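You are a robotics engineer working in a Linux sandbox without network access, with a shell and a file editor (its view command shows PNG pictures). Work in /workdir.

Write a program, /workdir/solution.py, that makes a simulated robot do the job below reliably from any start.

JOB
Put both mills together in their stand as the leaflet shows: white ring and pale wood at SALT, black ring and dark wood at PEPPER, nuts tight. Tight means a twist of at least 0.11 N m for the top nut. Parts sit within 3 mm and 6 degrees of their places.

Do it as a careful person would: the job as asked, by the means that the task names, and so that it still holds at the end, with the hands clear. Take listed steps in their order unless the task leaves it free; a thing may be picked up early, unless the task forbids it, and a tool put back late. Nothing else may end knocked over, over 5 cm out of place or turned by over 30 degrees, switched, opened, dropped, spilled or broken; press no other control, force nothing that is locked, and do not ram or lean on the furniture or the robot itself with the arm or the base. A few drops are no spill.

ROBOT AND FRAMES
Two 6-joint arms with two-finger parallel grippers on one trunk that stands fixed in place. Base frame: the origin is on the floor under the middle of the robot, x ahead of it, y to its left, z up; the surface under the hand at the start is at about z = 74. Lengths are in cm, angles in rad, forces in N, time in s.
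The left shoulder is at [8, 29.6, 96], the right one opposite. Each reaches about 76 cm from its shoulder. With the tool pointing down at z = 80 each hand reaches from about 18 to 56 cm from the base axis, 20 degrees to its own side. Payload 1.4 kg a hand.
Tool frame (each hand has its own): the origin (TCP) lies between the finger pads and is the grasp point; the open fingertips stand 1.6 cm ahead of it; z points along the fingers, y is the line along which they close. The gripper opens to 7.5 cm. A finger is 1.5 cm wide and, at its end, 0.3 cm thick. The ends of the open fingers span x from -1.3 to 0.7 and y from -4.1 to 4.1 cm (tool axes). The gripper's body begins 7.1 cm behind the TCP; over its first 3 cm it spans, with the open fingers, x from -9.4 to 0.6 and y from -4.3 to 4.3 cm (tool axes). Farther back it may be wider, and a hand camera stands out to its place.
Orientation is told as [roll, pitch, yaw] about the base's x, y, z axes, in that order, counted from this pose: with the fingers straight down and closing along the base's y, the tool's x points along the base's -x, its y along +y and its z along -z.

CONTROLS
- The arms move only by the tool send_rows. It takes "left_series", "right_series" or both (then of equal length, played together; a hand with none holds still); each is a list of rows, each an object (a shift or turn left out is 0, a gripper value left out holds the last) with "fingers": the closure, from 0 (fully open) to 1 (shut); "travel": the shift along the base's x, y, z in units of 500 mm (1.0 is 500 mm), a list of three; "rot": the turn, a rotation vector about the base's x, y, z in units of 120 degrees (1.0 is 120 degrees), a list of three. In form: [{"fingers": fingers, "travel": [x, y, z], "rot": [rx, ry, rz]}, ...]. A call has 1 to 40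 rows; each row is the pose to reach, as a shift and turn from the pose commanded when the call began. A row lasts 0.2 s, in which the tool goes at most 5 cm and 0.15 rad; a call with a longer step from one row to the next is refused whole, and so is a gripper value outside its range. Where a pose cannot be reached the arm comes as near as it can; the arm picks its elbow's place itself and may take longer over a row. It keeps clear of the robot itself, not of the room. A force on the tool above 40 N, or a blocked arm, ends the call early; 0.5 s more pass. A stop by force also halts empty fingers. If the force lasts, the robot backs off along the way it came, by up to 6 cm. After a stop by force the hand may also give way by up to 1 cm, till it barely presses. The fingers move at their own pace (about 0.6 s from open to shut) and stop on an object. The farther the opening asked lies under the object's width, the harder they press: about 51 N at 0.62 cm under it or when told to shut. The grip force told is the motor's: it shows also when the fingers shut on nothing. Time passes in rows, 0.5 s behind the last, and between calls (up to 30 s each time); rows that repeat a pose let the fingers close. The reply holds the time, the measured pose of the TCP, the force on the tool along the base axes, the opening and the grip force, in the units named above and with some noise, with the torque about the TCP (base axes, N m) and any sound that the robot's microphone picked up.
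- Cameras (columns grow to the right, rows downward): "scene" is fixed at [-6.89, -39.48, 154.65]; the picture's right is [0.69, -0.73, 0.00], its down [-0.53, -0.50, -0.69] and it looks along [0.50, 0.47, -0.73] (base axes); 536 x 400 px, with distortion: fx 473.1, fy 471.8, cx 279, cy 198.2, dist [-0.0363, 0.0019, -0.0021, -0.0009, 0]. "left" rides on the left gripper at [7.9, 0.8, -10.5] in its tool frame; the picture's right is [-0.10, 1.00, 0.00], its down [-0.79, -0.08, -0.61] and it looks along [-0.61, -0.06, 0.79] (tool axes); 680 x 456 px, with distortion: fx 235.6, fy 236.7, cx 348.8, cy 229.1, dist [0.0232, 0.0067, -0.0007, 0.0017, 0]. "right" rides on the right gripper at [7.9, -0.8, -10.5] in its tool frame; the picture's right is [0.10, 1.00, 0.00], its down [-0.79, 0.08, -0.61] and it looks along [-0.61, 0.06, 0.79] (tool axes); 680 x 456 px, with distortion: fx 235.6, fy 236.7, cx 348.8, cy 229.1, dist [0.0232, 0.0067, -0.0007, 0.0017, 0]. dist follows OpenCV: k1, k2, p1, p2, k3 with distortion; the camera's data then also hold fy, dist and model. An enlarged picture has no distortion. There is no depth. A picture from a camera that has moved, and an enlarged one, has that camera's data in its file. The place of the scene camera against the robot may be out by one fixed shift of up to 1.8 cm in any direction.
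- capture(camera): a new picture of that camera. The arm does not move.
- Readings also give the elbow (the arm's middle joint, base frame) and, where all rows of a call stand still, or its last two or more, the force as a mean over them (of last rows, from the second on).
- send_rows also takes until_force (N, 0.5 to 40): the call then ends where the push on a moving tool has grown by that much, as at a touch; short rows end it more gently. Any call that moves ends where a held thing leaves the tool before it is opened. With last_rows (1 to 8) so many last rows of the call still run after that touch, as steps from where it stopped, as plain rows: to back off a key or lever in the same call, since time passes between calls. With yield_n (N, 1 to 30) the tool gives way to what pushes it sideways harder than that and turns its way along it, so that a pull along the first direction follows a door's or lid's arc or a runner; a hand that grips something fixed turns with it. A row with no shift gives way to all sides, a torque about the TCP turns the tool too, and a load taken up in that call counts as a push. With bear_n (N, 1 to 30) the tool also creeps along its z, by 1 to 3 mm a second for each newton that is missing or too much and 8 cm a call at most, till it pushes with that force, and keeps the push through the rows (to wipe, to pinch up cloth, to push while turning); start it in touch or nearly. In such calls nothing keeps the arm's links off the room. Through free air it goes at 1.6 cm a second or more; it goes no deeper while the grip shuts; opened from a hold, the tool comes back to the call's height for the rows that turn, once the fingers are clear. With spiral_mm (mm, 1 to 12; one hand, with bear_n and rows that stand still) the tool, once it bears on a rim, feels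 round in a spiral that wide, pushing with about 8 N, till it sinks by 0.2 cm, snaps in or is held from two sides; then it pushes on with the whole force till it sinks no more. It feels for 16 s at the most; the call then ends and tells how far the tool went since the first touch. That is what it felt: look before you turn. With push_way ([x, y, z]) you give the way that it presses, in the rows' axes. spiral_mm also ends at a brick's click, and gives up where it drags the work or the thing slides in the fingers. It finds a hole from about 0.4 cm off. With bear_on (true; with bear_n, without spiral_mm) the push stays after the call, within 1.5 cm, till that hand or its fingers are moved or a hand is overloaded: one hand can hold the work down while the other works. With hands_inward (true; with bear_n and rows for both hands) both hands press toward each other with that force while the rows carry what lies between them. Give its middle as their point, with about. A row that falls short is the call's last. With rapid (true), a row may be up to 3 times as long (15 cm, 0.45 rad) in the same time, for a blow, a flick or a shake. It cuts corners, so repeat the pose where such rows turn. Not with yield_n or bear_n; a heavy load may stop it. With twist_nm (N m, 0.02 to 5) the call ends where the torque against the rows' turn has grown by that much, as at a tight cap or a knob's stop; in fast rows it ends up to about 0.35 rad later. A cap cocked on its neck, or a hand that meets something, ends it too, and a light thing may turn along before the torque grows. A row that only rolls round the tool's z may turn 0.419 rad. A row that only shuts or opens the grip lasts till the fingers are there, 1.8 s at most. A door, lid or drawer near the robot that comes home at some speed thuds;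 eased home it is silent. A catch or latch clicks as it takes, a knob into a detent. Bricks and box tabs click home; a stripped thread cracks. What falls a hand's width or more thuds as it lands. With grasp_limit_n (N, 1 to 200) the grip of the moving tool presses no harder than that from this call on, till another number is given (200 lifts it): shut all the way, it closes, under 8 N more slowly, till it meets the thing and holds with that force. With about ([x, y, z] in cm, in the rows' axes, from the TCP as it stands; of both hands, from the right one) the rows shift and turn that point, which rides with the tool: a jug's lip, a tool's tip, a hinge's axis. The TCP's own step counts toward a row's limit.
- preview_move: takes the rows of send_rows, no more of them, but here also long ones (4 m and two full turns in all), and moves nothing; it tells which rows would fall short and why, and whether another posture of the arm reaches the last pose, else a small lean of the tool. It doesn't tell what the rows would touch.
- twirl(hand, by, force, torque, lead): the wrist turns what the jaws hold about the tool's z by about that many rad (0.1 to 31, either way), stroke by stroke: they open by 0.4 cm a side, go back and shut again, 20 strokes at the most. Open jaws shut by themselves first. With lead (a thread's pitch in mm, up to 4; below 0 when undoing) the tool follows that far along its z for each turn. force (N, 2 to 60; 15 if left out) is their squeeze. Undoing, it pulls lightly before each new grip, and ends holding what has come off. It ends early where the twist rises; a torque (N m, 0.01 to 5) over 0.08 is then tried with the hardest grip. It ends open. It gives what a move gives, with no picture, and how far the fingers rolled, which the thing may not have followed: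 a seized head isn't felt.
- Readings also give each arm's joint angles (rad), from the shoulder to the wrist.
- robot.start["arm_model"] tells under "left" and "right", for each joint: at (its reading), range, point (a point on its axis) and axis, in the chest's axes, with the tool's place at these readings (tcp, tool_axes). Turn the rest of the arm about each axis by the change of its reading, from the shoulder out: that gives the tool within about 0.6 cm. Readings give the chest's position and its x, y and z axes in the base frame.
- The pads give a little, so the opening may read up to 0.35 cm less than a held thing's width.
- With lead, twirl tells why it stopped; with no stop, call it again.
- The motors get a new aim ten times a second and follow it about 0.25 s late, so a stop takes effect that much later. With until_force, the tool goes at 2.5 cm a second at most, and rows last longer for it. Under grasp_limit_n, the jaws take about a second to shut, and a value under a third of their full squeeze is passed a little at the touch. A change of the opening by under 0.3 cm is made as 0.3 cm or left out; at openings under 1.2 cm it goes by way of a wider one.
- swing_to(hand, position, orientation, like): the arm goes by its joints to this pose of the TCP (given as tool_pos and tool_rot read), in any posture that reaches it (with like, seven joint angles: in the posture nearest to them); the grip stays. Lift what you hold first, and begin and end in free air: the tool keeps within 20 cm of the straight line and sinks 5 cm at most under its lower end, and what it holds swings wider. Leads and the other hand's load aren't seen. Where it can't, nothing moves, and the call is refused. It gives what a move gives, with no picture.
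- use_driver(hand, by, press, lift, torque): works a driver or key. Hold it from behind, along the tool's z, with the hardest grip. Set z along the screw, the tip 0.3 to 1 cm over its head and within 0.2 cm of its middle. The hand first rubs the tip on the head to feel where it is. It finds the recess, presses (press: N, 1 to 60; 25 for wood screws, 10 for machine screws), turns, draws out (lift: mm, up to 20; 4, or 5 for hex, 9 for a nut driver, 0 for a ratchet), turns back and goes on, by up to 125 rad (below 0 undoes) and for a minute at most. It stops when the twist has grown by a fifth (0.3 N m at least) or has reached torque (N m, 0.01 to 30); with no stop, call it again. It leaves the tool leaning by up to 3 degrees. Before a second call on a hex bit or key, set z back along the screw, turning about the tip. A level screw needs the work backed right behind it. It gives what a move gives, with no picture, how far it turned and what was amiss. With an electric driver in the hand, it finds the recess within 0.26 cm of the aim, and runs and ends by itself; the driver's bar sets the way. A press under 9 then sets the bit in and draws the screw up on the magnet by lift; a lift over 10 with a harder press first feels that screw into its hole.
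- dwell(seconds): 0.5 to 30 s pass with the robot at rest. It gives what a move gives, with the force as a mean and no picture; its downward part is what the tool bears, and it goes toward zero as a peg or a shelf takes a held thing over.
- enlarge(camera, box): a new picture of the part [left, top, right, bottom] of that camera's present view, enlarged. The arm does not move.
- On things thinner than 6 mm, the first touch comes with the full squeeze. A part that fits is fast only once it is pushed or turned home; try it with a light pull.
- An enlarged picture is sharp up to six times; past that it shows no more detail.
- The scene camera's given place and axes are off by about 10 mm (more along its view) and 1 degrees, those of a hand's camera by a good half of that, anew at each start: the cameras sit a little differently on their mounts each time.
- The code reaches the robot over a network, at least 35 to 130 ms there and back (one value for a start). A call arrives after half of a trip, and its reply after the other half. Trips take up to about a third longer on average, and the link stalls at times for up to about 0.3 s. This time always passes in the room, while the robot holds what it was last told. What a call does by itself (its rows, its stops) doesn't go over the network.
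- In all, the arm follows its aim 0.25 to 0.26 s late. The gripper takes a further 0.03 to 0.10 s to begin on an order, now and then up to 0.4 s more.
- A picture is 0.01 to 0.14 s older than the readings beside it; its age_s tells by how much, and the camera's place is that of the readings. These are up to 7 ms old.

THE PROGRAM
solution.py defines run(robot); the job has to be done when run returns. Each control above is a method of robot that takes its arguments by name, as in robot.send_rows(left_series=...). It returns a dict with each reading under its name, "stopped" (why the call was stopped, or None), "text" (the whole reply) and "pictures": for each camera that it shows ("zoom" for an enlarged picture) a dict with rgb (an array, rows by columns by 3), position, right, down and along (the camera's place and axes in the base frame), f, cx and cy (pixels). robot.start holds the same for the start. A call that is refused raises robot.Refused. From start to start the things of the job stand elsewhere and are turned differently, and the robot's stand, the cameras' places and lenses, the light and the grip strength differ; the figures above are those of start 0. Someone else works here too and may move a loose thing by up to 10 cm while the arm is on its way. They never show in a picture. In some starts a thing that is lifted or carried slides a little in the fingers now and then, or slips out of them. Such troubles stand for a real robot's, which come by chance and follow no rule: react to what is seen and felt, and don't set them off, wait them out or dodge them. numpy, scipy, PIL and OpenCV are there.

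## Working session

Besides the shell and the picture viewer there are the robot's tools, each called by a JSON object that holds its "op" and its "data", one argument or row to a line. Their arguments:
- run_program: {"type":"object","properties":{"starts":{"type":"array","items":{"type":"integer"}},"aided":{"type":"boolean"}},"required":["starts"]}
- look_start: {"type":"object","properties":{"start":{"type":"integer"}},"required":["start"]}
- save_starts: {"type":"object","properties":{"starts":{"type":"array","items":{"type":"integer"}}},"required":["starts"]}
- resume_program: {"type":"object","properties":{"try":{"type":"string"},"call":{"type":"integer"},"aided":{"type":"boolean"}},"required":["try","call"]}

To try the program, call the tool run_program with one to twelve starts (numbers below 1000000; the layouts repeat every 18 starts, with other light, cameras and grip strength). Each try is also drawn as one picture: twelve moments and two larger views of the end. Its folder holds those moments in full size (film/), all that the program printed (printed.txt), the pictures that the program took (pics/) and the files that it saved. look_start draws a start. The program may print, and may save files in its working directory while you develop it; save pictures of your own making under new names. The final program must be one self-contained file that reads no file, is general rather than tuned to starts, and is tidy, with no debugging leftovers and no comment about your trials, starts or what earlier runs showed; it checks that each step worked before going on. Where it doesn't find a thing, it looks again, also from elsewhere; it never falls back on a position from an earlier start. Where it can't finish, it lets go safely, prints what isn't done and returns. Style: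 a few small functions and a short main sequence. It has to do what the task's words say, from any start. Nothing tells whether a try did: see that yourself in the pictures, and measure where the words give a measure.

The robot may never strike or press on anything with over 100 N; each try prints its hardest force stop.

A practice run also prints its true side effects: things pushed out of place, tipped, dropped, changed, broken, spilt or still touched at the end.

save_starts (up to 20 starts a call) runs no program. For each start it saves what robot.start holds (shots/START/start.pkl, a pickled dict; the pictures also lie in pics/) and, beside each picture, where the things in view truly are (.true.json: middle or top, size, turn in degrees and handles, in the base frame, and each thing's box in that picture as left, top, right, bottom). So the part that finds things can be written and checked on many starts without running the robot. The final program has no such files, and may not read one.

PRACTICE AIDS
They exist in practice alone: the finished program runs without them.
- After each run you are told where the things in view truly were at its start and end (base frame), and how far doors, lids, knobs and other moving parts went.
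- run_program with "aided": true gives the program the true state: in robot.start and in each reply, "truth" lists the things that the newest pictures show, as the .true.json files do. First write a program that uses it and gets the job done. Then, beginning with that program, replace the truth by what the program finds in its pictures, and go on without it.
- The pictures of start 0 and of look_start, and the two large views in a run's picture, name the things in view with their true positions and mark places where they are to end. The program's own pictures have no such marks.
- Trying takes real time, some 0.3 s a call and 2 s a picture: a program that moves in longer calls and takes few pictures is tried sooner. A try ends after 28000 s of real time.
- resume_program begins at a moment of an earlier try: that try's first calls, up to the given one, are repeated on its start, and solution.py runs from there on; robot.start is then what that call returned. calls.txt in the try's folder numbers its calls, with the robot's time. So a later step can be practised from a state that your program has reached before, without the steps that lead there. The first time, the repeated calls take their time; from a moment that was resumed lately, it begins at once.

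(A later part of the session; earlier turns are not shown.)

```bash
cd /workdir; cat src/40_calib.py src/50_plan.py src/60_parts.py
```

```text
# ---------------------------------------------------------------- calibration

def measure_mount(arm):
    """Finds how the camera sits on the hand from its pictures of the fingers."""
    turn = adjoint(shift(*arm.mount[:3, 3]))
    cov = turn @ spread([0.55] * 3, [0.009] * 3) @ turn.T
    for width in (2.6, 6.0, 4.0):
        arm.open_to(width)
        view = arm.look(carry(arm.pose, np.array([[-0.3, 0, 0.6]]))[0], 0.67 * (width + 3.5))
        fit = Fit(view, Fingers(arm.width), arm.pose, cov)
        if fit.quality > 0.6:
            arm.mount = inv(fit.pose) @ view.pose
            cov = fit.cov + spread([0.02] * 3, [0.001] * 3)


class Calibration:
    """Works out the errors of both arms' readings, and where the stand is, from pictures of the stand."""
    NOISE = spread([0.03] * 3, [0.0008] * 3)

    def __init__(self, arms, stand):
        self.arms, self.sights = arms, []
        self.mean = np.r_[stand[:2, 3], yaw_of(stand), ERROR_MEAN, ERROR_MEAN]
        self.deviation = np.r_[3.0, 3.0, 0.1, ERROR_SPREAD, ERROR_SPREAD]
        self.x, self.cov = self.mean.copy(), spread(self.deviation)

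    def errors(self, x, side):
        return x[3:].reshape(2, -1)[int(side == "right")]

    def stand(self, x=None):
        x = self.x if x is None else x
        return shift(x[0], x[1], TABLE + STAND.HEIGHT) @ spin(2, x[2])

    def stand_from_tool(self, x, side, reading, slack):
        return inv(true_pose(side, reading, self.errors(x, side), slack)) @ self.stand(x)

    def observe(self, arm):
        """Takes one more picture of the stand into account; tells whether the stand was where it should be."""
        view = arm.look(self.stand()[:3, 3], 19)
        state, back = (arm.side, arm.reading, arm.slack), inv(self.stand()) @ arm.pose
        slope = jacobian(lambda x: to_twist(back @ self.stand_from_tool(x, *state)), self.x)
        noise = adjoint(back) @ self.NOISE @ adjoint(back).T
        fit = Fit(view, STAND, self.stand(), slope @ self.cov @ slope.T + 9 * noise, view.fingers)
        fit = Fit(view, STAND, fit.pose, spread([0.15] * 3, [0.015] * 3), view.fingers)
        if fit.quality < 0.72 or fit.visible < 0.6:
            return False
        self.sights.append((*state, inv(fit.pose) @ arm.pose, inv(np.linalg.cholesky(fit.cov + noise))))
        self.solve()
        return True

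    def solve(self):
        groups = [(side, *map(np.array, zip(*[s[1:] for s in self.sights if s[0] == side])))
                  for side in {s[0] for s in self.sights}]

        def misfit(z):
            x = self.mean + z * self.deviation
            rows = [np.einsum("nij,nj->ni", whiten, to_twist(seen @ self.stand_from_tool(x, side, reading, slack)))
                    for side, reading, slack, seen, whiten in groups]
            return np.r_[np.concatenate(rows).ravel(), z]

        result = least_squares(misfit, (self.x - self.mean) / self.deviation, loss="soft_l1", f_scale=2.5, max_nfev=6)
        self.x = self.mean + result.x * self.deviation
        self.cov = inv(result.jac.T @ result.jac) * np.outer(self.deviation, self.deviation)
        for arm in self.arms:
            arm.errors = self.errors(self.x, arm.side)


def calibration_poses(arm, stand, count):
    """Poses high over the table that show the stand, in postures as different as can be."""
    heading = np.arctan2(*(stand - SHOULDERS[arm.side])[1::-1])
    turn, reach, z, aim, tilt, roll = np.random.default_rng(0).uniform(
        [-0.35, 25, 95, -1.0, -0.1, -0.2], [0.35, 58, 102, 1.0, 0.8, 0.2], (4000, 6)).T
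    places = np.c_[SHOULDERS[arm.side][:2] + reach[:, None] * np.c_[np.cos(heading + turn), np.sin(heading + turn)], z]
    poses = hand_pose(places, heading + turn + aim, tilt) @ spin(2, roll)
    q, room = joint_room(arm, poses)
    x, y, depth = carry(inv(poses @ arm.mount), stand[None])[:, 0].T
    good = (room > 1) & (abs(x / depth) < 0.6) & (abs(y / depth + 0.48) < 0.2) & (depth > 0)
    good &= (poses @ arm.mount)[:, 2, 3] - stand[2] > 0.55 * depth
    poses, q = poses[good], q[good] * [2, 1, 1, 1, 1, 0.7]
    chosen = [norm(q - q.mean(0), axis=1).argmin()]
    while len(chosen) < count:
        chosen.append(norm(q[:, None] - q[chosen], axis=-1).min(1).argmax())
    return poses[chosen]


# ---------------------------------------------------------------- keeping clear of things

def hand_balls(width):
    """Balls (x, y, z, radius in the tool's frame) that cover the fingers, the gripper's body and the camera."""
    fingers, balls = Fingers(width), []
    for z in (1.45, 0.4, -0.8, -2.0, -3.3, -4.6, -5.8):
        back, thickness = fingers.back(z), fingers.thickness(z)
        faces = fingers.half + np.array([0.15, thickness - 0.15] if thickness > 0.6 else [thickness / 2])
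        balls.append(grid(np.linspace(0.47, back + 0.15, int(2 - back / 1.4)), np.r_[faces, -faces], [z], [0.15]))
    balls += [grid(np.linspace(-9, 0.2, 7), np.linspace(-4.2, 4.2, 7), [-6.7], [0.4]),
              grid(np.linspace(-8.2, -0.6, 3), np.linspace(-3.2, 3.2, 3), [-8.6], [1.6]),
              grid([-4.39], [0], [-12.5, -15.5, -18.5], [3.6]),
              grid([0.5, 2.5, 4.5, 6.5], [0], [-11.7], [1.1]),
              grid([8.6], [-0.8, 0.8], [-11.4], [1.6])]
    return np.vstack(balls)


def arm_balls(side, q):
    """Balls along the forearm and the wrist."""
    elbow, wrist, swivel = (frame[..., None, :3, 3] for frame in joint_frames(side, q)[2:5])
    centres = np.concatenate([elbow + (wrist - elbow) * np.linspace(0, 1, 6)[:, None], swivel], -2)
    return np.concatenate([centres, np.full(centres.shape[:-1] + (1,), 4.5)], -1)


def placed_balls(poses, balls):
    centres = carry(poses, balls[:, :3])
    return np.concatenate([centres, np.broadcast_to(balls[:, 3:], centres.shape[:-1] + (1,))], -1)


def block(T, half):
    """A box about the pose T as planes (outward normal, distance)."""
    normals = np.vstack([T[:3, :3].T, -T[:3, :3].T])
    return np.c_[normals, normals @ T[:3, 3] + np.r_[half, half]]


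BEAM = block(shift(4.75, 0, 81), (11.75, 45.5, 7))
TRUNK = [[-6, 0, 4, 200], [6, 30, 7, 102], [6, -30, 7, 102]]


class Obstacles:
    """Upright posts (x, y, radius, top), convex blocks, balls and the table."""

    def __init__(self, posts, blocks, balls):
        self.posts, self.blocks, self.balls = np.reshape(posts, (-1, 4)), blocks, np.reshape(balls, (-1, 4))

    def distance(self, balls):
        """The least gap for each set of balls. The table is known so well that it needs hardly any."""
        centres, radii = balls[..., :3].astype(np.float32), balls[..., 3]
        gap = np.full(radii.shape, np.inf)
        for x, y, radius, top in self.posts:
            beside, above = np.hypot(centres[..., 0] - x, centres[..., 1] - y) - radius, centres[..., 2] - top
            gap = np.minimum(gap, np.where((beside > 0) & (above > 0), np.hypot(beside, above), np.maximum(beside, above)))
        for planes in self.blocks:
            gap = np.minimum(gap, (centres @ planes[:, :3].T - planes[:, 3]).max(-1))
        low, high = centres.reshape(-1, 3).min(0), centres.reshape(-1, 3).max(0)
        for ball in self.balls:
            if norm(np.clip(ball[:3], low, high) - ball[:3]) < ball[3] + 12:
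                gap = np.minimum(gap, norm(centres - ball[:3], axis=-1) - ball[3])
        over_table = centres[..., 2] - radii - TABLE
        return np.minimum(gap - radii, np.where(over_table > 0.15, over_table + 2.5, over_table)).min(-1)


def joint_room(arm, poses):
    """Joint angles for the poses, and how far these are from the arm's limits (about in cm; negative: beyond)."""
    q, stretch = joint_angles(arm.side, arm.as_read(poses))
    return q, np.minimum(stretch - 0.3, 15 * (np.minimum(q - JOINT_LOW, JOINT_HIGH - q).min(-1) - 0.04))


def clearance(arm, poses, balls, obstacles, q=None):
    q = joint_angles(arm.side, poses)[0] if q is None else q
    return obstacles.distance(np.concatenate([placed_balls(poses, balls), arm_balls(arm.side, q)], -2))


def swing(arm, start, end, step=1.5):
    """Poses from start (left out) to end with the joints turning evenly."""
    q = arm.joints_for(np.array([start, end]))
    fine = q[0] + np.linspace(0, 1, 13)[:, None] * (q[1] - q[0])
    tools = joint_frames(arm.side, fine)[-1]
    legs = displacement(tools[:-1], tools[1:])
    count = int(12 * max(norm(legs[:, :3], axis=1).max() / step, norm(legs[:, 3:], axis=1).max() / (0.035 * step))) + 1
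    q = q[0] + np.linspace(0, 1, count + 1)[1:, None] * (q[1] - q[0])
    return arm.pose_at(q)


def stopovers(arm, T):
    """The pose T and poses in reach above it and towards the shoulder."""
    back = unit((SHOULDERS[arm.side] - T[:3, 3]) * [1, 1, 0])
    heights = [T[2, 3] + 5] + [z for z in (92, 98, 104, 110) if z > T[2, 3] + 7]
    steps = np.array([np.r_[back * pull + UP * (z - T[2, 3]), 0, 0, 0] for z in heights for pull in (0, 5, 12, 22)])
    poses = displaced(T, steps)
    return [T, *poses[joint_room(arm, poses)[1] > 0]]


def find_way(arm, goal, balls, obstacles):
    """A clear way from the tool's pose to the goal as a list of corners, or None."""
    start = arm.pose
    ends = np.array([start, goal])
    at_ends, known = clearance(arm, ends, balls, obstacles), {}
    outs, ins = stopovers(arm, start), stopovers(arm, goal)

    def is_clear(a, b, margin):
        key = (a.tobytes(), b.tobytes())
        if key not in known:
            poses = swing(arm, a, b)
            away = norm(poses[:, None, :3, 3] - ends[:, :3, 3], axis=-1)
            known[key] = clearance(arm, poses, balls, obstacles), (at_ends - 0.25 + 0.1 * away).min(1)
        gaps, near_ends = known[key]
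        return np.all(gaps >= np.minimum(margin, near_ends))

    ways = sorted(([start, a, b, goal] for a in outs for b in ins),
                  key=lambda way: norm(np.diff([T[:3, 3] for T in way], axis=0), axis=1).sum())
    for margin in (3.0, 1.2):
        for way in ways:
            if all(is_clear(way[k], way[k + 1], margin) for k in (0, 2, 1)):
                return [T for k, T in enumerate(way) if k == 0 or T is not way[k - 1]]
    return None


def travel(arm, goal, balls, obstacles):
    """Goes to the goal round the obstacles; tells whether it got there."""
    way = find_way(arm, goal, balls, obstacles)
    if way is None:
        return False
    legs = [swing(arm, a, b, 3.0 if norm(a[:3, 3] - b[:3, 3]) > 12 else 2.0) for a, b in zip(way, way[1:])]
    return not arm.follow(np.concatenate([np.concatenate([leg, leg[-1:]]) for leg in legs])[:-1])


# ---------------------------------------------------------------- the parts and the ways to hold them

class Hold:
    """A way to hold a part: at a height over its foot where it is so wide, by a point of the tool, with the
    fingers at an angle to its axis (0 is from its top). pose is the part's pose in the tool's frame."""

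    def __init__(self, height, width, point, angle, cost):
        self.height, self.width, self.point, self.angle, self.cost = height, width, np.array(point), angle, cost
        self.pose = inv(hand_pose(UP * height, 0.0, rad(angle)) @ shift(*-self.point))
        self.opening = min(FULL_OPENING, width + 2.4)


class Kind:
    """A kind of part. It goes into the mill with the main hold at one of the angles, the best first; the spare
    hold is for taking it when it has fallen over. Three heights of its foot in the mill: at entry it meets
    the mill, at gate it has to go into a close fit, and at seat it is home."""

    def __init__(self, name, shape, force, main, angles, spare, entry, gate, seat):
        self.name, self.shape, self.force, self.entry, self.gate, self.seat = name, shape, force, entry, gate, seat
        heights = np.linspace(0, shape.height, int(shape.height / 0.8) + 1)
        self.balls = np.array([[0, 0, z, np.interp(z, *shape.profile.T[::-1])] for z in heights])
        self.mill_holds = [Hold(*main, angle, 0.1 * rank) for rank, angle in enumerate(angles)]
        others = [Hold(*place, angle, cost + 0.003 * angle) for place, cost in ((main, 0.6), (spare, 0.9))
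                  for angle in range(55, 166, 5 if place is main else 10) if angle < 90 or angle % 10 == 5]
        self.holds = self.mill_holds + [hold for hold in others if self.clears_palm(hold)]

    def clears_palm(self, hold):
        x, _, z = carry(hold.pose, self.balls[:, :3]).T
        return not np.any((z < Fingers.BASE + 0.4) & (x > -9.8) & (x < 1.0))


TIP = 90.4
KINDS = SPINDLES, RINGS, BARRELS, HEADS, NUTS = (
    Kind("spindle", SPINDLE, 30, (9.5, 0.5, (-0.2, 0, 0.3)), (40, 30, 50, 20, 58), (4.5, 0.5, (0, 0, 0.8)), 76.0, 76.0, 75.2),
    Kind("ring", RING, 15, (1.2, 3.65, (0, 0, 1.0)), (45, 38, 30, 49), (0.4, 3.65, (0, 0, 1.0)), TIP, None, 76.3),
    Kind("barrel", BARREL, 30, (8.8, 4.9, (-0.4, 0, 0)), (45, 52, 38, 58, 30, 20), (1.1, 5.3, (-0.4, 0, 0)), TIP, 77.9, 76.0),
    Kind("head", HEAD, 25, (2.3, 5.1, (-0.2, 0, 0.4)), (38, 45, 30, 20, 50), (2.6, 5.1, (0, 0, 0.8)), TIP, TIP, 85.0),
    Kind("nut", NUT, 20, (1.15, 2.07, (0, 0, 0.9)), (25, 32, 18, 38, 44, 48), (0.65, 2.07, (0, 0, 0.9)), TIP, TIP, 89.4))
COLOURED = (RINGS, BARRELS, HEADS)


class Part:
    """A part, with the pose of its foot; pale is None for those that are alike in both mills."""

    def __init__(self, kind, pale, pose):
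        self.kind, self.pale, self.pose = kind, pale, pose

    @property
    def foot(self):
        return self.pose[:3, 3]

    @property
    def middle(self):
        return carry(self.pose, self.kind.shape.middle[None])[0]

    @property
    def stands(self):
        return self.pose[2, 2] > 0.97

    def posts(self):
        if not self.stands:
            balls = placed_balls(self.pose, self.kind.balls)
            return [[x, y, r, z + r] for x, y, z, r in balls[np.r_[1:len(balls):2, -1]]]
        x, y, z = self.foot
        if self.kind is SPINDLES:
            return [[x, y, 1.75, z + 2.9], [x, y, 0.4, z + SPINDLE.height]]
        return [[x, y, self.kind.shape.radius, z + self.kind.shape.height]]


def resting(shape, pose, play):
    """A guess for a shape that rests on something level and may have been shifted by about play."""
    level = abs(pose[2, 2]) > 0.97
    turns = (0.003, 0.003, 0.03) if level else (0.03, 0.03, 0.25 * play)
    return Guess(shape, pose, loose(pose, shift(*carry(pose, shape.heart[None])[0]), (play, play, 0.08), turns))
```

```bash
cd /workdir; cat src/70_bench.py src/74_survey.py
```

```text
# ---------------------------------------------------------------- the bench

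class Trouble(Exception):
    """A step did not work."""


class Mill:
    def __init__(self, name, pale):
        self.name, self.pale, self.socket, self.parts, self.tight = name, pale, None, {}, False


NO_LEAFLET = block(shift(100, 0, TABLE), (20, 100, 27))


class Bench:
    """The robot and all that is known about the things on the table."""

    def __init__(self, robot):
        self.link = Link(robot)
        self.arms, self.mills = self.link.arms, [Mill("salt", True), Mill("pepper", False)]
        self.parts, self.stand, self.leaflet, self.table = [], None, NO_LEAFLET, None

    def socket(self, mill):
        return carry(self.stand, mill.socket[None])[0]

    def over_stand(self, point):
        return np.all(abs(carry(inv(self.stand), point[None])[0, :2]) < STAND.HALF)

    def unheld(self):
        return [part for part in self.parts if all(part is not arm.held for arm in self.arms)]

    def loose(self, kind):
        return [part for part in self.parts if part.kind is kind and all(part is not mill.parts.get(kind) for mill in self.mills)]

    def missing(self):
        return [kind for kind in KINDS if sum(part.kind is kind for part in self.parts) < len(self.mills)]

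    def is_new(self, part):
        twins = [known for known in self.parts if known.kind is part.kind and known.pale == part.pale]
        return len(twins) < 1 + (part.pale is None) and all(norm(known.middle - part.middle) > 1.8 for known in self.parts)

    def outlines(self):
        """For each known thing, points whose hull holds it."""
        corners, circle = grid([-1, 1], [-1, 1], [-1, 1]), carry(spin(2, rad(np.arange(0, 360, 45))), np.eye(3)[:1])[:, 0]
        things = [carry(self.stand @ shift(z=-1), corners * np.r_[np.add(STAND.HALF, 0.4), 1.2])]
        if self.leaflet is not NO_LEAFLET:
            inner = np.linalg.lstsq(self.leaflet[:6, :3], self.leaflet[:6, 3], rcond=None)[0] + self.leaflet[0, :3] * 5 - UP * 8
            things.append(HalfspaceIntersection(self.leaflet * [1, 1, 1, -1], inner).intersections)
        for part in self.parts:
            profile = part.kind.shape.profile
            for piece in (profile[:7], profile[7:]) if part.kind is SPINDLES else (profile,):
                things.append(carry(part.pose, np.vstack([(r + 0.5) * circle + (z + up) * UP for r, z in piece for up in (-0.3, 0.3)])))
        return things

    def obstacles(self, without=(), arm_at=None):
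        """The things on the table, and the arm and its poses given as arm_at."""
        balls = []
        if arm_at:
            arm, poses = arm_at[0], np.reshape(arm_at[1], (-1, 4, 4))
            hand = np.array([[0, 0, -1, 4.5], [-4.4, 0, -8, 7.5], [-4.4, 0, -16, 4.5], [7, 0, -11.4, 3.5]])
            if arm.held:
                hand = np.vstack([hand, placed_balls(arm.in_hand, arm.held.kind.balls[::2])])
            balls = np.concatenate([arm_balls(arm.side, joint_angles(arm.side, poses)[0]), placed_balls(poses, hand)], 1)
        if self.table is None:
            return Obstacles(TRUNK, [self.leaflet, block(shift(50, 0, TABLE), (80, 100, 16))], balls)
        posts = [post for part in self.unheld() if part not in without for post in part.posts()]
        return Obstacles(TRUNK + posts, [BEAM, self.leaflet, block(self.stand @ shift(z=-1), (*STAND.HALF, 1))], balls)

    def try_to_go(self, arm, goal):
        balls = hand_balls(arm.width)
        if arm.held:
            balls = np.vstack([balls, placed_balls(arm.in_hand, arm.held.kind.balls[1:])])
        return travel(arm, goal, balls, self.obstacles(arm_at=(arm.other, arm.other.pose)))

    def go(self, arm, goal):
        if not self.try_to_go(arm, goal):
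            self.try_to_go(arm.other, parking(arm.other))
            if not self.try_to_go(arm, goal):
                raise Trouble(f"the {arm.side} arm did not get through")

    def park(self, arm):
        if norm(displacement(arm.pose, parking(arm))[:3]) > 3:
            self.go(arm, parking(arm))

    def hiders(self, view, guess):
        """The fingers and the other parts, which may stand in the way of the view."""
        others = [part for part in self.parts if view.shows(view.project(part.middle[None]), -300)[0]
                  and not (part.kind.shape is guess.shape and norm(part.middle - guess.middle) < 2)]
        return view.fingers + [(part.kind.shape, part.pose) for part in others]

    def measure(self, views, *guesses):
        measure(views, guesses, self.hiders)


def over_table(arm, outward, reach, z, tilt):
    """The tool's pose at that reach from the shoulder, swung outward by so many degrees."""
    heading = rad(outward) * np.sign(SHOULDERS[arm.side][1])
    return hand_pose(np.r_[SHOULDERS[arm.side][:2] + reach * np.array([np.cos(heading), np.sin(heading)]), z],
                     heading, rad(tilt))


def parking(arm):
    return over_table(arm, 45, 30, 101, 8)


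# ---------------------------------------------------------------- finding things on the table

SURVEY = ((-40, 32, 100, 0), (-32, 48, 101, 20), (0, 48, 101, 20), (5, 28, 100, -4), (32, 48, 101, 20), (55, 28, 100, -4))
CELL = 0.5
CELLS = np.dstack(np.meshgrid(np.arange(0, 115, CELL), np.arange(-90, 90, CELL)))


def glance(bench, arm, place):
    """Two pictures of the table from one of the survey's places."""
    bench.go(arm, over_table(arm, *place))
    return [arm.enlarge(np.array([across, 0.0]), 0.544) for across in (0.3, 0.71)]


def bare_map(views, z):
    """For each cell at that height: from 1 where all the views show the table behind it to -1 where none does."""
    total, count = np.zeros((2, *CELLS.shape[:2]), np.float32)
    for view in views:
        pixels = view.project(np.dstack([CELLS, np.full(CELLS.shape[:2], z)]))
        total += view.shows(pixels) * (1 - 2 * sample(view.covered(), pixels))
        count += view.shows(pixels)
    return total / np.maximum(count, 1)


def match(bare, inside, outside, yaws):
    """Where on the map the points inside are covered and those outside are bare: score up to 1, and pose."""
    best, half = (-1.0, None), int(norm(outside, axis=1).max() / CELL) + 1
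    for yaw in yaws:
        pattern = np.zeros((2 * half + 1, 2 * half + 1), np.float32)
        for points, weight in ((inside, -0.5), (outside, 0.5)):
            columns, rows = (points @ spin(2, yaw)[:2, :2].T / CELL + half).round().astype(int).T
            np.add.at(pattern, (rows, columns), weight / len(points))
        _, score, _, (column, row) = cv2.minMaxLoc(cv2.filter2D(bare, -1, pattern, borderType=cv2.BORDER_CONSTANT))
        if score > best[0]:
            best = score, upright(np.r_[CELLS[row, column], TABLE], yaw)
    return best


def stand_in(views):
    """The stand's rough pose if the views show it, else None."""
    points = grid(np.arange(-14, 14.1, 0.5), np.arange(-8, 8.1, 0.5))
    beyond = (abs(points) - STAND.HALF).max(1)
    score, pose = match(bare_map(views, TABLE + STAND.HEIGHT), points[beyond < -0.6], points[beyond > 1.2], rad(np.arange(0, 180, 5)))
    return shift(z=STAND.HEIGHT) @ pose if score > 0.6 else None


def ink(view, stand):
    """How much lettering there is beside each of the two sockets."""
    strips = grid(np.arange(-9.75, 10, 0.1), np.arange(-4.6, -2.4, 0.1), [0]).reshape(2, -1, 3)
    grey = sample(view.features[..., 0], view.project(carry(stand, strips)))
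    return np.maximum(0.9 - grey / np.percentile(grey, 75, axis=1, keepdims=True), 0).mean(1)


def find_stand(bench):
    """Looks for the stand. The salt mill's socket is the one with the shorter word."""
    for place in SURVEY:
        for arm in bench.arms:
            rough = stand_in(glance(bench, arm, place))
            if rough is None:
                continue
            view, cov = arm.look(rough[:3, 3], 24), spread([1.5] * 3, 0.05, 0.05, 0.07)
            first = Fit(view, STAND, rough, cov, view.fingers)
            fit = max((Fit(view, STAND, first.pose @ spin(2, turn), cov / 16, view.fingers) for turn in (0, np.pi)),
                      key=lambda fit: fit.quality + 3 * ink(view, fit.pose).sum())
            if fit.quality > 0.72 and fit.visible > 0.85:
                bench.mills[0].socket, bench.mills[1].socket = STAND.SOCKETS[np.argsort(ink(view, fit.pose))]
                return upright(np.r_[view.at_height(view.project(fit.pose[None, :3, 3]), rough[2, 3])[0]], yaw_of(fit.pose))
    raise Trouble("the stand was not found")


def leaflet_in(bare):
    """The leaflet, which leans back from a straight foot, as a convex block."""
    face = grid(np.arange(0.5, 6, 0.5), np.arange(-20, 20.1, 0.5))
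    front = grid(np.arange(-4, -0.9, 0.5), np.arange(-22, 22.1, 1.0))
    sides = grid(np.arange(-2, 3, 0.5), np.r_[-25:-21.9:0.25, 22:25.1:0.25])
    score, foot = match(bare, face, np.vstack([front, sides]), rad(np.arange(-75, 76, 3)))
    if score < 0.5:
        return NO_LEAFLET
    slope = (foot @ spin(1, rad(25)))[:3, 0]
    return np.vstack([block(foot @ shift(9.5, 0, 13), (10, 21.5, 14)), np.r_[-slope, 0.5 - slope @ foot[:3, 3]]])


def patches(bench, view):
    """The patches in the view that are neither the table nor a known thing: their middles and areas (cm2)."""
    mask = view.covered().astype(np.uint8)
    for points in bench.outlines():
        if carry(inv(view.pose), points)[:, 2].min() > 1:
            cv2.fillConvexPoly(mask, cv2.convexHull(view.project(points).astype(np.int32)), 0)
    mask = cv2.morphologyEx(mask, cv2.MORPH_OPEN, np.ones((3, 3)))
    _, _, boxes, middles = cv2.connectedComponentsWithStats(cv2.morphologyEx(mask, cv2.MORPH_CLOSE, np.ones((5, 5))))
    whole = view.shows(boxes[:, :2], 1) & view.shows(boxes[:, :2] + boxes[:, 2:4], 1)
    sights, depths = view.at_height(middles, TABLE + 1.5) - view.eye, 1 / norm(view.rays(middles), axis=1)
    areas = boxes[:, 4] * (norm(sights, axis=1) / view.f) ** 2 * depths ** 3
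    keep = whole & (areas > 0.6) & (areas < 70) & (norm(sights, axis=1) < 70)
    return list(zip(middles[keep], areas[keep]))


def best_views(views, point, count):
    showing = [view for view in views if view.shows(view.project(point[None]), 25)[0]]
    return sorted(showing, key=lambda view: norm(view.eye - point))[:count]


def is_pale(view, guess):
    """Whether the part's side that faces the camera is brighter than a dark part would be."""
    toward = carry(inv(guess.pose), view.eye[None])[0]
    angles = np.arctan2(toward[1], toward[0]) + np.linspace(-0.9, 0.9, 7)
    heights = np.linspace(0.3, 0.95, 6) * guess.shape.height
    points = [[r * np.cos(a), r * np.sin(a), z] for z, r in zip(heights, np.interp(heights, *guess.shape.profile.T[::-1]))
              for a in angles]
    colours = sample(view.rgb, view.project(carry(guess.pose, np.array([points]))))
    return np.median(tints(colours)[..., 2]) - view.table_tint[2] > -0.7


def identify(bench, views, view, middle, area, fallen):
    """The missing part that makes that patch of the view, or None. fallen lets it lie in any way."""
    guesses = []
    for kind in bench.missing():
        if not 0.15 < area / (2 * kind.shape.radius * min(kind.shape.height + 1, 4 * kind.shape.radius)) < 1.8:
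            continue
        for rest in kind.shape.rests()[:None if fallen else 1]:
            heart = carry(rest, kind.shape.heart[None])[0, 2]
            lift = STAND.HEIGHT * bench.over_stand(view.at_height(middle[None], heart + STAND.HEIGHT)[0])
            spot = np.r_[view.at_height(middle[None], heart + lift)[0, :2], lift]
            for yaw in rad(np.arange(0, 360, 360 if abs(rest[2, 2]) > 0.97 else 30)):
                guess = resting(kind.shape, upright(spot, yaw) @ rest, 0.3 * kind.shape.radius + 0.2)
                bench.measure([view], guess)
                guesses.append((guess.qualities[0], kind, guess))
    best = (0.62, None)
    for quality, kind, guess in sorted(guesses, key=lambda entry: -entry[0])[:4]:
        if quality > Guess.MET:
            guess, seeing = resting(kind.shape, guess.pose, 0.25), best_views(views, guess.middle, 4)
            bench.measure(seeing or [view], guess)
            score = np.mean(sorted(guess.qualities + [quality])[-3:]) + 0.04 * guess.pose[2, 2]
            if score > best[0]:
                best = score, Part(kind, is_pale(view, guess) if kind in COLOURED else None, guess.pose)
    return best[1]


def gather(bench, views, fallen):
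    """Adds the missing parts that the views show to the bench."""
    tried = []
    while bench.missing():
        found = [(view, middle, area, view.at_height(middle[None], TABLE + 1.5)[0])
                 for view in views for middle, area in patches(bench, view)]
        for view, middle, area, spot in sorted(found, key=lambda patch: norm(patch[3] - patch[0].eye)):
            near = [seen for seen, place in tried if norm(place - spot) < 2]
            if view in near or len(near) > 2:
                continue
            tried.append((view, spot))
            part = identify(bench, views, view, middle, area, fallen)
            if part and bench.is_new(part):
                bench.parts.append(part)
                break
        else:
            return


def survey(bench):
    """Looks over the whole table, and finds the leaflet and the parts."""
    views = []
    for arm in bench.arms:
        views += [view for place in SURVEY for view in glance(bench, arm, place)]
        bench.park(arm)
    bare = bare_map(views, TABLE + 0.2)
    bench.leaflet, bench.table = leaflet_in(bare), bare
    for fallen in (False, True):
        gather(bench, views, fallen)
```

```bash
cd /workdir; cat tmp/80_job_old.py; echo ------; cat tmp/src_ctx3/70_bench.py; echo -----; sed -n 1,200p tmp/src_ctx3/60_parts.py | tail -50
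```

```text
# ---------------------------------------------------------------- measuring parts

def measure(bench, views, shape, pose, cov, but=None):
    """The pose of a shape that fits all views, and how well it fits the best of them."""
    quality = 0.0
    for view in views:
        fit = Fit(view, shape, pose, cov, bench.hiders(view, but))
        if fit.quality > 0.55:
            pose, cov = fit.pose, fit.cov + spread([0.012] * 3, [0.001] * 3)
        quality = max(quality, fit.quality)
    return pose, quality


def loose_about(height, shifts, turns):
    """The uncertainty of a pose that may be shifted, and turned about a point at that height."""
    lever = adjoint(shift(z=height))
    return lever @ spread(shifts, turns) @ lever.T


def check_grip(bench, arm, views, play):
    """Measures how the part lies in the fingers."""
    part = arm.held
    cov = loose_about(part.kind.grip_height, [play] * 3, [play / 5, play / 5, play / 8])
    part.pose, quality = measure(bench, views, part.kind.shape, arm.pose @ arm.grip_pose, cov, part)
    if quality < 0.55 or abs(arm.width - part.kind.width) > 0.4:
        raise Trouble(f"the {part.kind.name} is not properly in the hand")
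    arm.grip_pose = inv(arm.pose) @ part.pose


def look_at(arm, part, margin=3.0):
    return arm.look(part.middle, part.kind.shape.height + margin)


# ---------------------------------------------------------------- picking up

def pick_up(bench, arm, part, grip_pose, yaw):
    kind = part.kind
    arm.open_to(kind.opening)
    bench.go(arm, upright(part.foot, yaw) @ inv(grip_pose) @ shift(z=-BACK_OFF))
    for play, back in ((0.5, 1.0), (0.15, 0.0)):
        cov = spread(play, play, 0.06, 0.003, 0.003, 0.03)
        part.pose, quality = measure(bench, [look_at(arm, part, 3 + 4 * play)], kind.shape, part.pose, cov, part)
        if quality < 0.6:
            raise Trouble(f"the {kind.name} is not where it was")
        goal = upright(part.foot, yaw) @ inv(grip_pose) @ shift(z=-back)
        arm.move(goal)
    arm.settle(goal, kind.grip_point, 0.12)
    arm.grip(kind.force)
    held = part.pose if kind is SPINDLES else upright(part.foot, yaw)
    arm.held, arm.grip_pose = part, inv(arm.pose) @ held
    arm.move(shift(z=2.5) @ arm.pose)
    part.pose = arm.pose @ arm.grip_pose
    check_grip(bench, arm, [look_at(arm, part)], 0.15)


# ---------------------------------------------------------------- putting in

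def holding(arm, foot, yaw):
    """The tool's pose that has the held part upright with its foot there."""
    return upright(foot, yaw) @ inv(arm.grip_pose)


def held_foot(arm):
    return (arm.pose @ arm.grip_pose)[:3, 3]


def find_gate(bench, mill, kind, views):
    """Where the foot of a part of this kind has to be as it goes into its close fit."""
    if kind is SPINDLES:
        stand, _ = measure(bench, views, STAND, bench.stand, spread([0.08] * 3, [0.002] * 3))
        return carry(stand, mill.socket[None])[0]
    below = mill.parts[RINGS if kind is BARRELS else SPINDLES]
    cov = spread([0.08] * 3, [0.012, 0.012, 0.01])
    pose, _ = measure(bench, views, below.kind.shape, below.pose, cov, below)
    return carry(pose, UP[None] * below.kind.shape.height)[0]


def line_up(bench, arm, mill, yaw, gate):
    """Looks from both hands at the held part and at the place where it goes in; returns that place."""
    part = arm.held
    part.pose = arm.pose @ arm.grip_pose
    size = {BARRELS: 13, HEADS: 9}.get(part.kind, 7)
    views = [hand.look(gate + UP * (size / 2 - 3), size) for hand in (arm, bench.other(arm))]
    check_grip(bench, arm, views, 0.15)
    return find_gate(bench, mill, part.kind, views)


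def dip(arm, depth):
    """Lowers the held part by the shoulder joint alone, which strays least."""
    lever = norm(held_foot(arm)[:2] - SHOULDERS[arm.side][:2]) - 2
    arm.drive(arm.joints + np.outer([0.4, 0.7, 1], [0, depth / lever, 0, 0, 0, 0]), touching=True)


def over(arm, gate, yaw, height):
    """The pose from which a dip by that height brings the held part's foot to the gate."""
    lever = norm(gate[:2] - SHOULDERS[arm.side][:2]) - 2
    return arm.pose_at(arm.joints_for(holding(arm, gate, yaw)) - [0, height / lever, 0, 0, 0, 0])


def enter(bench, arm, mill, yaw):
    """Pecks till the held part has gone into its close fit; returns where that is."""
    kind = arm.held.kind
    gate = np.r_[bench.socket(mill)[:2], kind.gate]
    for attempt in range(8):
        arm.move(over(arm, gate, yaw, 0.9))
        arm.settle(over(arm, gate, yaw, 0.7), arm.grip_pose[:3, 3], 0.12)
        gate = line_up(bench, arm, mill, yaw, gate)
        arm.settle(over(arm, gate, yaw, 0.6), arm.grip_pose[:3, 3], 0.05)
        dip(arm, held_foot(arm)[2] - gate[2] + 0.6)
        if held_foot(arm)[2] > gate[2] - 0.3:
            dip(arm, 0.7)
        if held_foot(arm)[2] < gate[2] - 0.3:
            return gate
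    raise Trouble(f"the {kind.name} would not go in")


def lower(arm, foot, yaw):
    """Lowers the held part straight down till its foot is at that point or something stops it."""
    while held_foot(arm)[2] > foot[2] + 0.1:
        before = held_foot(arm)[2]
        arm.move(holding(arm, np.r_[foot[:2], max(before - 1.5, foot[2] - 0.3)], yaw), 0.5, touching=True)
        if held_foot(arm)[2] > before - 0.1:
            break


def let_go(arm):
    arm.relax()
    arm.open_to(arm.held.kind.opening)
    arm.held = None
    arm.move(arm.pose @ shift(z=-BACK_OFF))


def lowest(kind, grip_pose):
    """How low the foot can be taken before the spindle's tip meets the gripper's body."""
    return max(kind.seat, TIP + 0.6 - (grip_pose[2, 3] - Fingers.BASE) / -grip_pose[2, 2]) if kind is RINGS else kind.seat


def put_in(bench, arm, mill, yaw):
    part, kind, watcher = arm.held, arm.held.kind, bench.other(arm)
    axis, low = bench.socket(mill)[:2], lowest(kind, arm.grip_pose)
    bench.go(arm, holding(arm, np.r_[axis, kind.entry + 2.0], yaw))
    poses = [holding(arm, np.r_[axis, z], yaw) for z in (kind.entry + 2.0, (kind.entry + low) / 2, low)]
    side = watching_pose(bench, arm, poses, [np.r_[axis, z] for z in ((kind.gate or TIP) + 0.5, kind.seat + 1.5)])
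    if side is not None:
        bench.go(watcher, side)
    part.pose = arm.pose @ arm.grip_pose
    check_grip(bench, arm, [look_at(arm, part), look_at(watcher, part)], 0.3)
    if kind.entry != kind.gate:
        arm.move(holding(arm, np.r_[axis, kind.entry + 1.0], yaw))
        arm.settle(holding(arm, np.r_[axis, kind.entry + 1.0], yaw), arm.grip_pose[:3, 3], 0.15)
        lower(arm, np.r_[axis, kind.gate + 1.5 if kind.gate else low + 0.3], yaw)
    if kind.gate:
        axis = enter(bench, arm, mill, yaw)[:2]
    if kind is NUTS:
        return axis
    lower(arm, np.r_[axis, low], yaw)
    let_go(arm)
    part.pose = upright(np.r_[axis, kind.seat], yaw)
    cov = loose_about(0, [0.12, 0.12, 0.5], [0.03] * 3)
    part.pose, quality = measure(bench, [look_at(watcher, part), look_at(arm, part)], kind.shape, part.pose, cov, part)
    part.mill, mill.parts[kind] = mill, part
    return quality


# ---------------------------------------------------------------- choosing

def plan_direct(bench, part, mill):
    """The easiest way to take the part to the mill with one grip: score, arm, grip pose and the two yaws."""
    kind, socket, best = part.kind, bench.socket(mill), (0.0, None)
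    round_part, round_mill = bench.obstacles([part]), bench.obstacles([part, *mill.parts.values()])
    for arm in bench.arms:
        for rank, tilt in enumerate(kind.tilts):
            grip_pose = kind.grip_pose(tilt)
            takes, puts = bearing(arm, part.foot) + HEADINGS, bearing(arm, socket) + HEADINGS
            if kind is SPINDLES:
                puts = takes + yaw_of(bench.stand) - yaw_of(part.pose)
                puts = bearing(arm, socket) + wrap(puts - bearing(arm, socket), np.pi / 2)
            feet = [np.r_[socket[:2], z] for z in np.linspace(kind.entry + 2, lowest(kind, grip_pose), 4)]
            put = ease(arm, upright(feet, puts[:, None]) @ inv(grip_pose), kind.opening, round_mill)
            take = ease(arm, upright([part.foot + 2.5 * UP, part.foot], takes[:, None]) @ inv(grip_pose), kind.opening, round_part)
            i, j = [np.minimum(take, put).argmax()] * 2 if kind is SPINDLES else (take.argmax(), put.argmax())
            score = min(take[i], put[j]) + 0.2 * max(take[i], put[j]) - 0.1 * rank
            if min(take[i], put[j]) > 0 and score > best[0]:
                best = score, (arm, grip_pose, takes[i], puts[j])
    return best
------


# ---------------------------------------------------------------- the bench

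class Trouble(Exception):
    """A step did not work."""


class Mill:
    def __init__(self, name, pale, socket):
        self.name, self.pale, self.socket, self.parts = name, pale, socket, {}


class Bench:
    """The robot and all that is known about the things on the table."""

    def __init__(self, robot):
        self.link = Link(robot)
        self.arms = [Arm(self.link, side) for side in SHOULDERS]
        self.mills = [Mill("salt", True, STAND.SOCKETS[0]), Mill("pepper", False, STAND.SOCKETS[1])]
        self.parts, self.stand, self.leaflet = [], None, block(shift(100, 0, TABLE), (20, 100, 27))

    def other(self, arm):
        return self.arms[arm is self.arms[0]]

    def socket(self, mill):
        return carry(self.stand, mill.socket[None])[0]

    def standing(self):
        return [part for part in self.parts if all(part is not arm.held for arm in self.arms)]

    def obstacles(self, without=(), arm_at=None):
        """The things on the table, and the arm and its pose given as arm_at."""
        balls = []
        if arm_at:
            arm, poses = arm_at[0], np.reshape(arm_at[1], (-1, 4, 4))
            hand = np.array([[0, 0, -1, 4.5], [-4.4, 0, -8, 7.5], [-4.4, 0, -16, 4.5], [7, 0, -11.4, 3.5]])
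            if arm.held:
                hand = np.vstack([hand, placed_balls(arm.grip_pose, arm.held.kind.balls[::2])])
            balls = np.concatenate([arm_balls(arm.side, joint_angles(arm.side, poses)[0]), placed_balls(poses, hand)], 1)
        if not self.parts:
            return Obstacles([], [block(shift(50, 0, TABLE), (80, 100, 16))], balls)
        posts = [post for part in self.standing() if part not in without for post in part.posts()]
        return Obstacles(posts, [BEAM, self.leaflet, block(self.stand @ shift(z=-1), (*STAND.HALF, 1))], balls)

    def go(self, arm, goal):
        balls, other = hand_balls(arm.width), self.other(arm)
        if arm.held:
            balls = np.vstack([balls, placed_balls(arm.grip_pose, arm.held.kind.balls[1:])])
        if not travel(arm, goal, balls, self.obstacles(arm_at=(other, other.pose))):
            raise Trouble(f"the {arm.side} arm did not get through")

    def park(self, arm):
        goal = over_table(arm, 45, 30, 101, 8)
        if norm(displacement(arm.pose, goal)[:3]) > 3:
            self.go(arm, goal)

    def hiders(self, view, but):
        """The fingers and the parts that may stand in the way of the view."""
        near = [(part.kind.shape, part.pose) for part in self.parts if part is not but
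                and view.shows(view.project(part.middle[None]), -300)[0]]
        return near + [(Fingers(arm.width), arm.pose) for arm in self.arms]


def over_table(arm, outward, reach, z, tilt):
    """The tool's pose at that reach from the shoulder, swung outward by so many degrees."""
    heading = rad(outward) * np.sign(SHOULDERS[arm.side][1])
    return hand_pose(np.r_[SHOULDERS[arm.side][:2] + reach * np.array([np.cos(heading), np.sin(heading)]), z],
                     heading, rad(tilt))


def watching_pose(bench, worker, poses, points):
    """A pose from which the other hand sees the points from the side while the worker goes through the poses."""
    arm, point = bench.other(worker), np.mean(points, 0)
    aim, distance, dip, pan, nod = np.random.default_rng(0).uniform(
        [-np.pi, 20, 0.05, -0.25, -0.45], [np.pi, 45, 0.7, 0.25, -0.1], (4000, 5)).T
    eyes = point - distance[:, None] * np.c_[np.cos(aim) * np.cos(dip), np.sin(aim) * np.cos(dip), -np.sin(dip)]
    tools = hand_pose(eyes, aim + pan, np.pi / 2 - dip - rad(37.5) - nod) @ shift(*-arm.mount[:3, 3])
    q, room = joint_room(arm, tools)
    across = abs(wrap(aim - np.arctan2(poses[0][1, 2], poses[0][0, 2]))) - np.pi / 2
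    score = np.where(room > 1, -(across / 0.5) ** 2 - distance / 15 - (dip / 0.45) ** 2, -np.inf)
    best = np.argsort(-score)[:min(250, np.sum(room > 1))]
    gaps = clearance(arm, tools[best], hand_balls(arm.width), bench.obstacles(arm_at=(worker, poses)), q[best])
    sights = [p + unit(eyes[best] - p)[:, None] * np.arange(4.0, 20)[:, None] for p in points]
    sights = np.concatenate([np.concatenate(sights, 1), np.zeros((len(best), 16 * len(points), 1))], -1)
    score = score[best] + 3 * np.minimum(gaps - 4, 0) + 2 * np.minimum(bench.obstacles().distance(sights) - 1, 0)
    return tools[best[score.argmax()]] if len(best) and gaps[score.argmax()] > 2 else None
-----
HEADINGS = rad(np.arange(-75, 76, 7.5))


class Part:
    """A part, with the pose of its foot. mill is None until it has been put into one."""

    def __init__(self, kind, pale, pose):
        self.kind, self.pale, self.pose, self.mill = kind, pale, pose, None

    @property
    def foot(self):
        return self.pose[:3, 3]

    @property
    def middle(self):
        return carry(self.pose, self.kind.shape.middle[None])[0]

    def posts(self):
        centres = carry(self.pose, self.kind.balls[:, :3])
        if self.pose[2, 2] < 0.97:
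            return [[x, y, r, z + r] for (x, y, z), r in zip(centres[::2], self.kind.balls[::2, 3])]
        x, y, z = self.foot
        if self.kind is SPINDLES:
            return [[x, y, 1.75, z + 2.9], [x, y, 0.4, z + SPINDLE.height]]
        return [[x, y, self.kind.shape.radius, z + self.kind.shape.height]]


def bearing(arm, point):
    return np.arctan2(*(point - SHOULDERS[arm.side])[1::-1])


def yaw_of(T):
    return np.arctan2(T[..., 1, 0], T[..., 0, 0])


def upright(foot, yaw):
    return shift(*np.moveaxis(np.asarray(foot, float), -1, 0)) @ spin(2, yaw)


def ease(arm, poses, opening, obstacles):
    """How easy it is to take the tool through each row of poses and to back off from the last with open fingers,
    judged by the gaps to things and to the arm's limits; negative where it can't be done."""
    poses = np.concatenate([poses, poses[:, -1:] @ shift(z=-BACK_OFF * np.array([0.5, 1]))], 1)
    q, room = joint_room(arm, poses)
    room, score = room.min(1), np.full(len(poses), -9.0)
    fine = room > 0
    if fine.any():
        gaps = clearance(arm, poses[fine], hand_balls(opening), obstacles, q[fine]).min(1)
        score[fine] = 0.6 + 0.3 * np.minimum(room[fine], 2) + np.where(gaps > 0.45, np.minimum(gaps, 2.5), -9.0)
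    return score - 0.5 * np.minimum(q[:, 0, 5] ** 2, 2)
```

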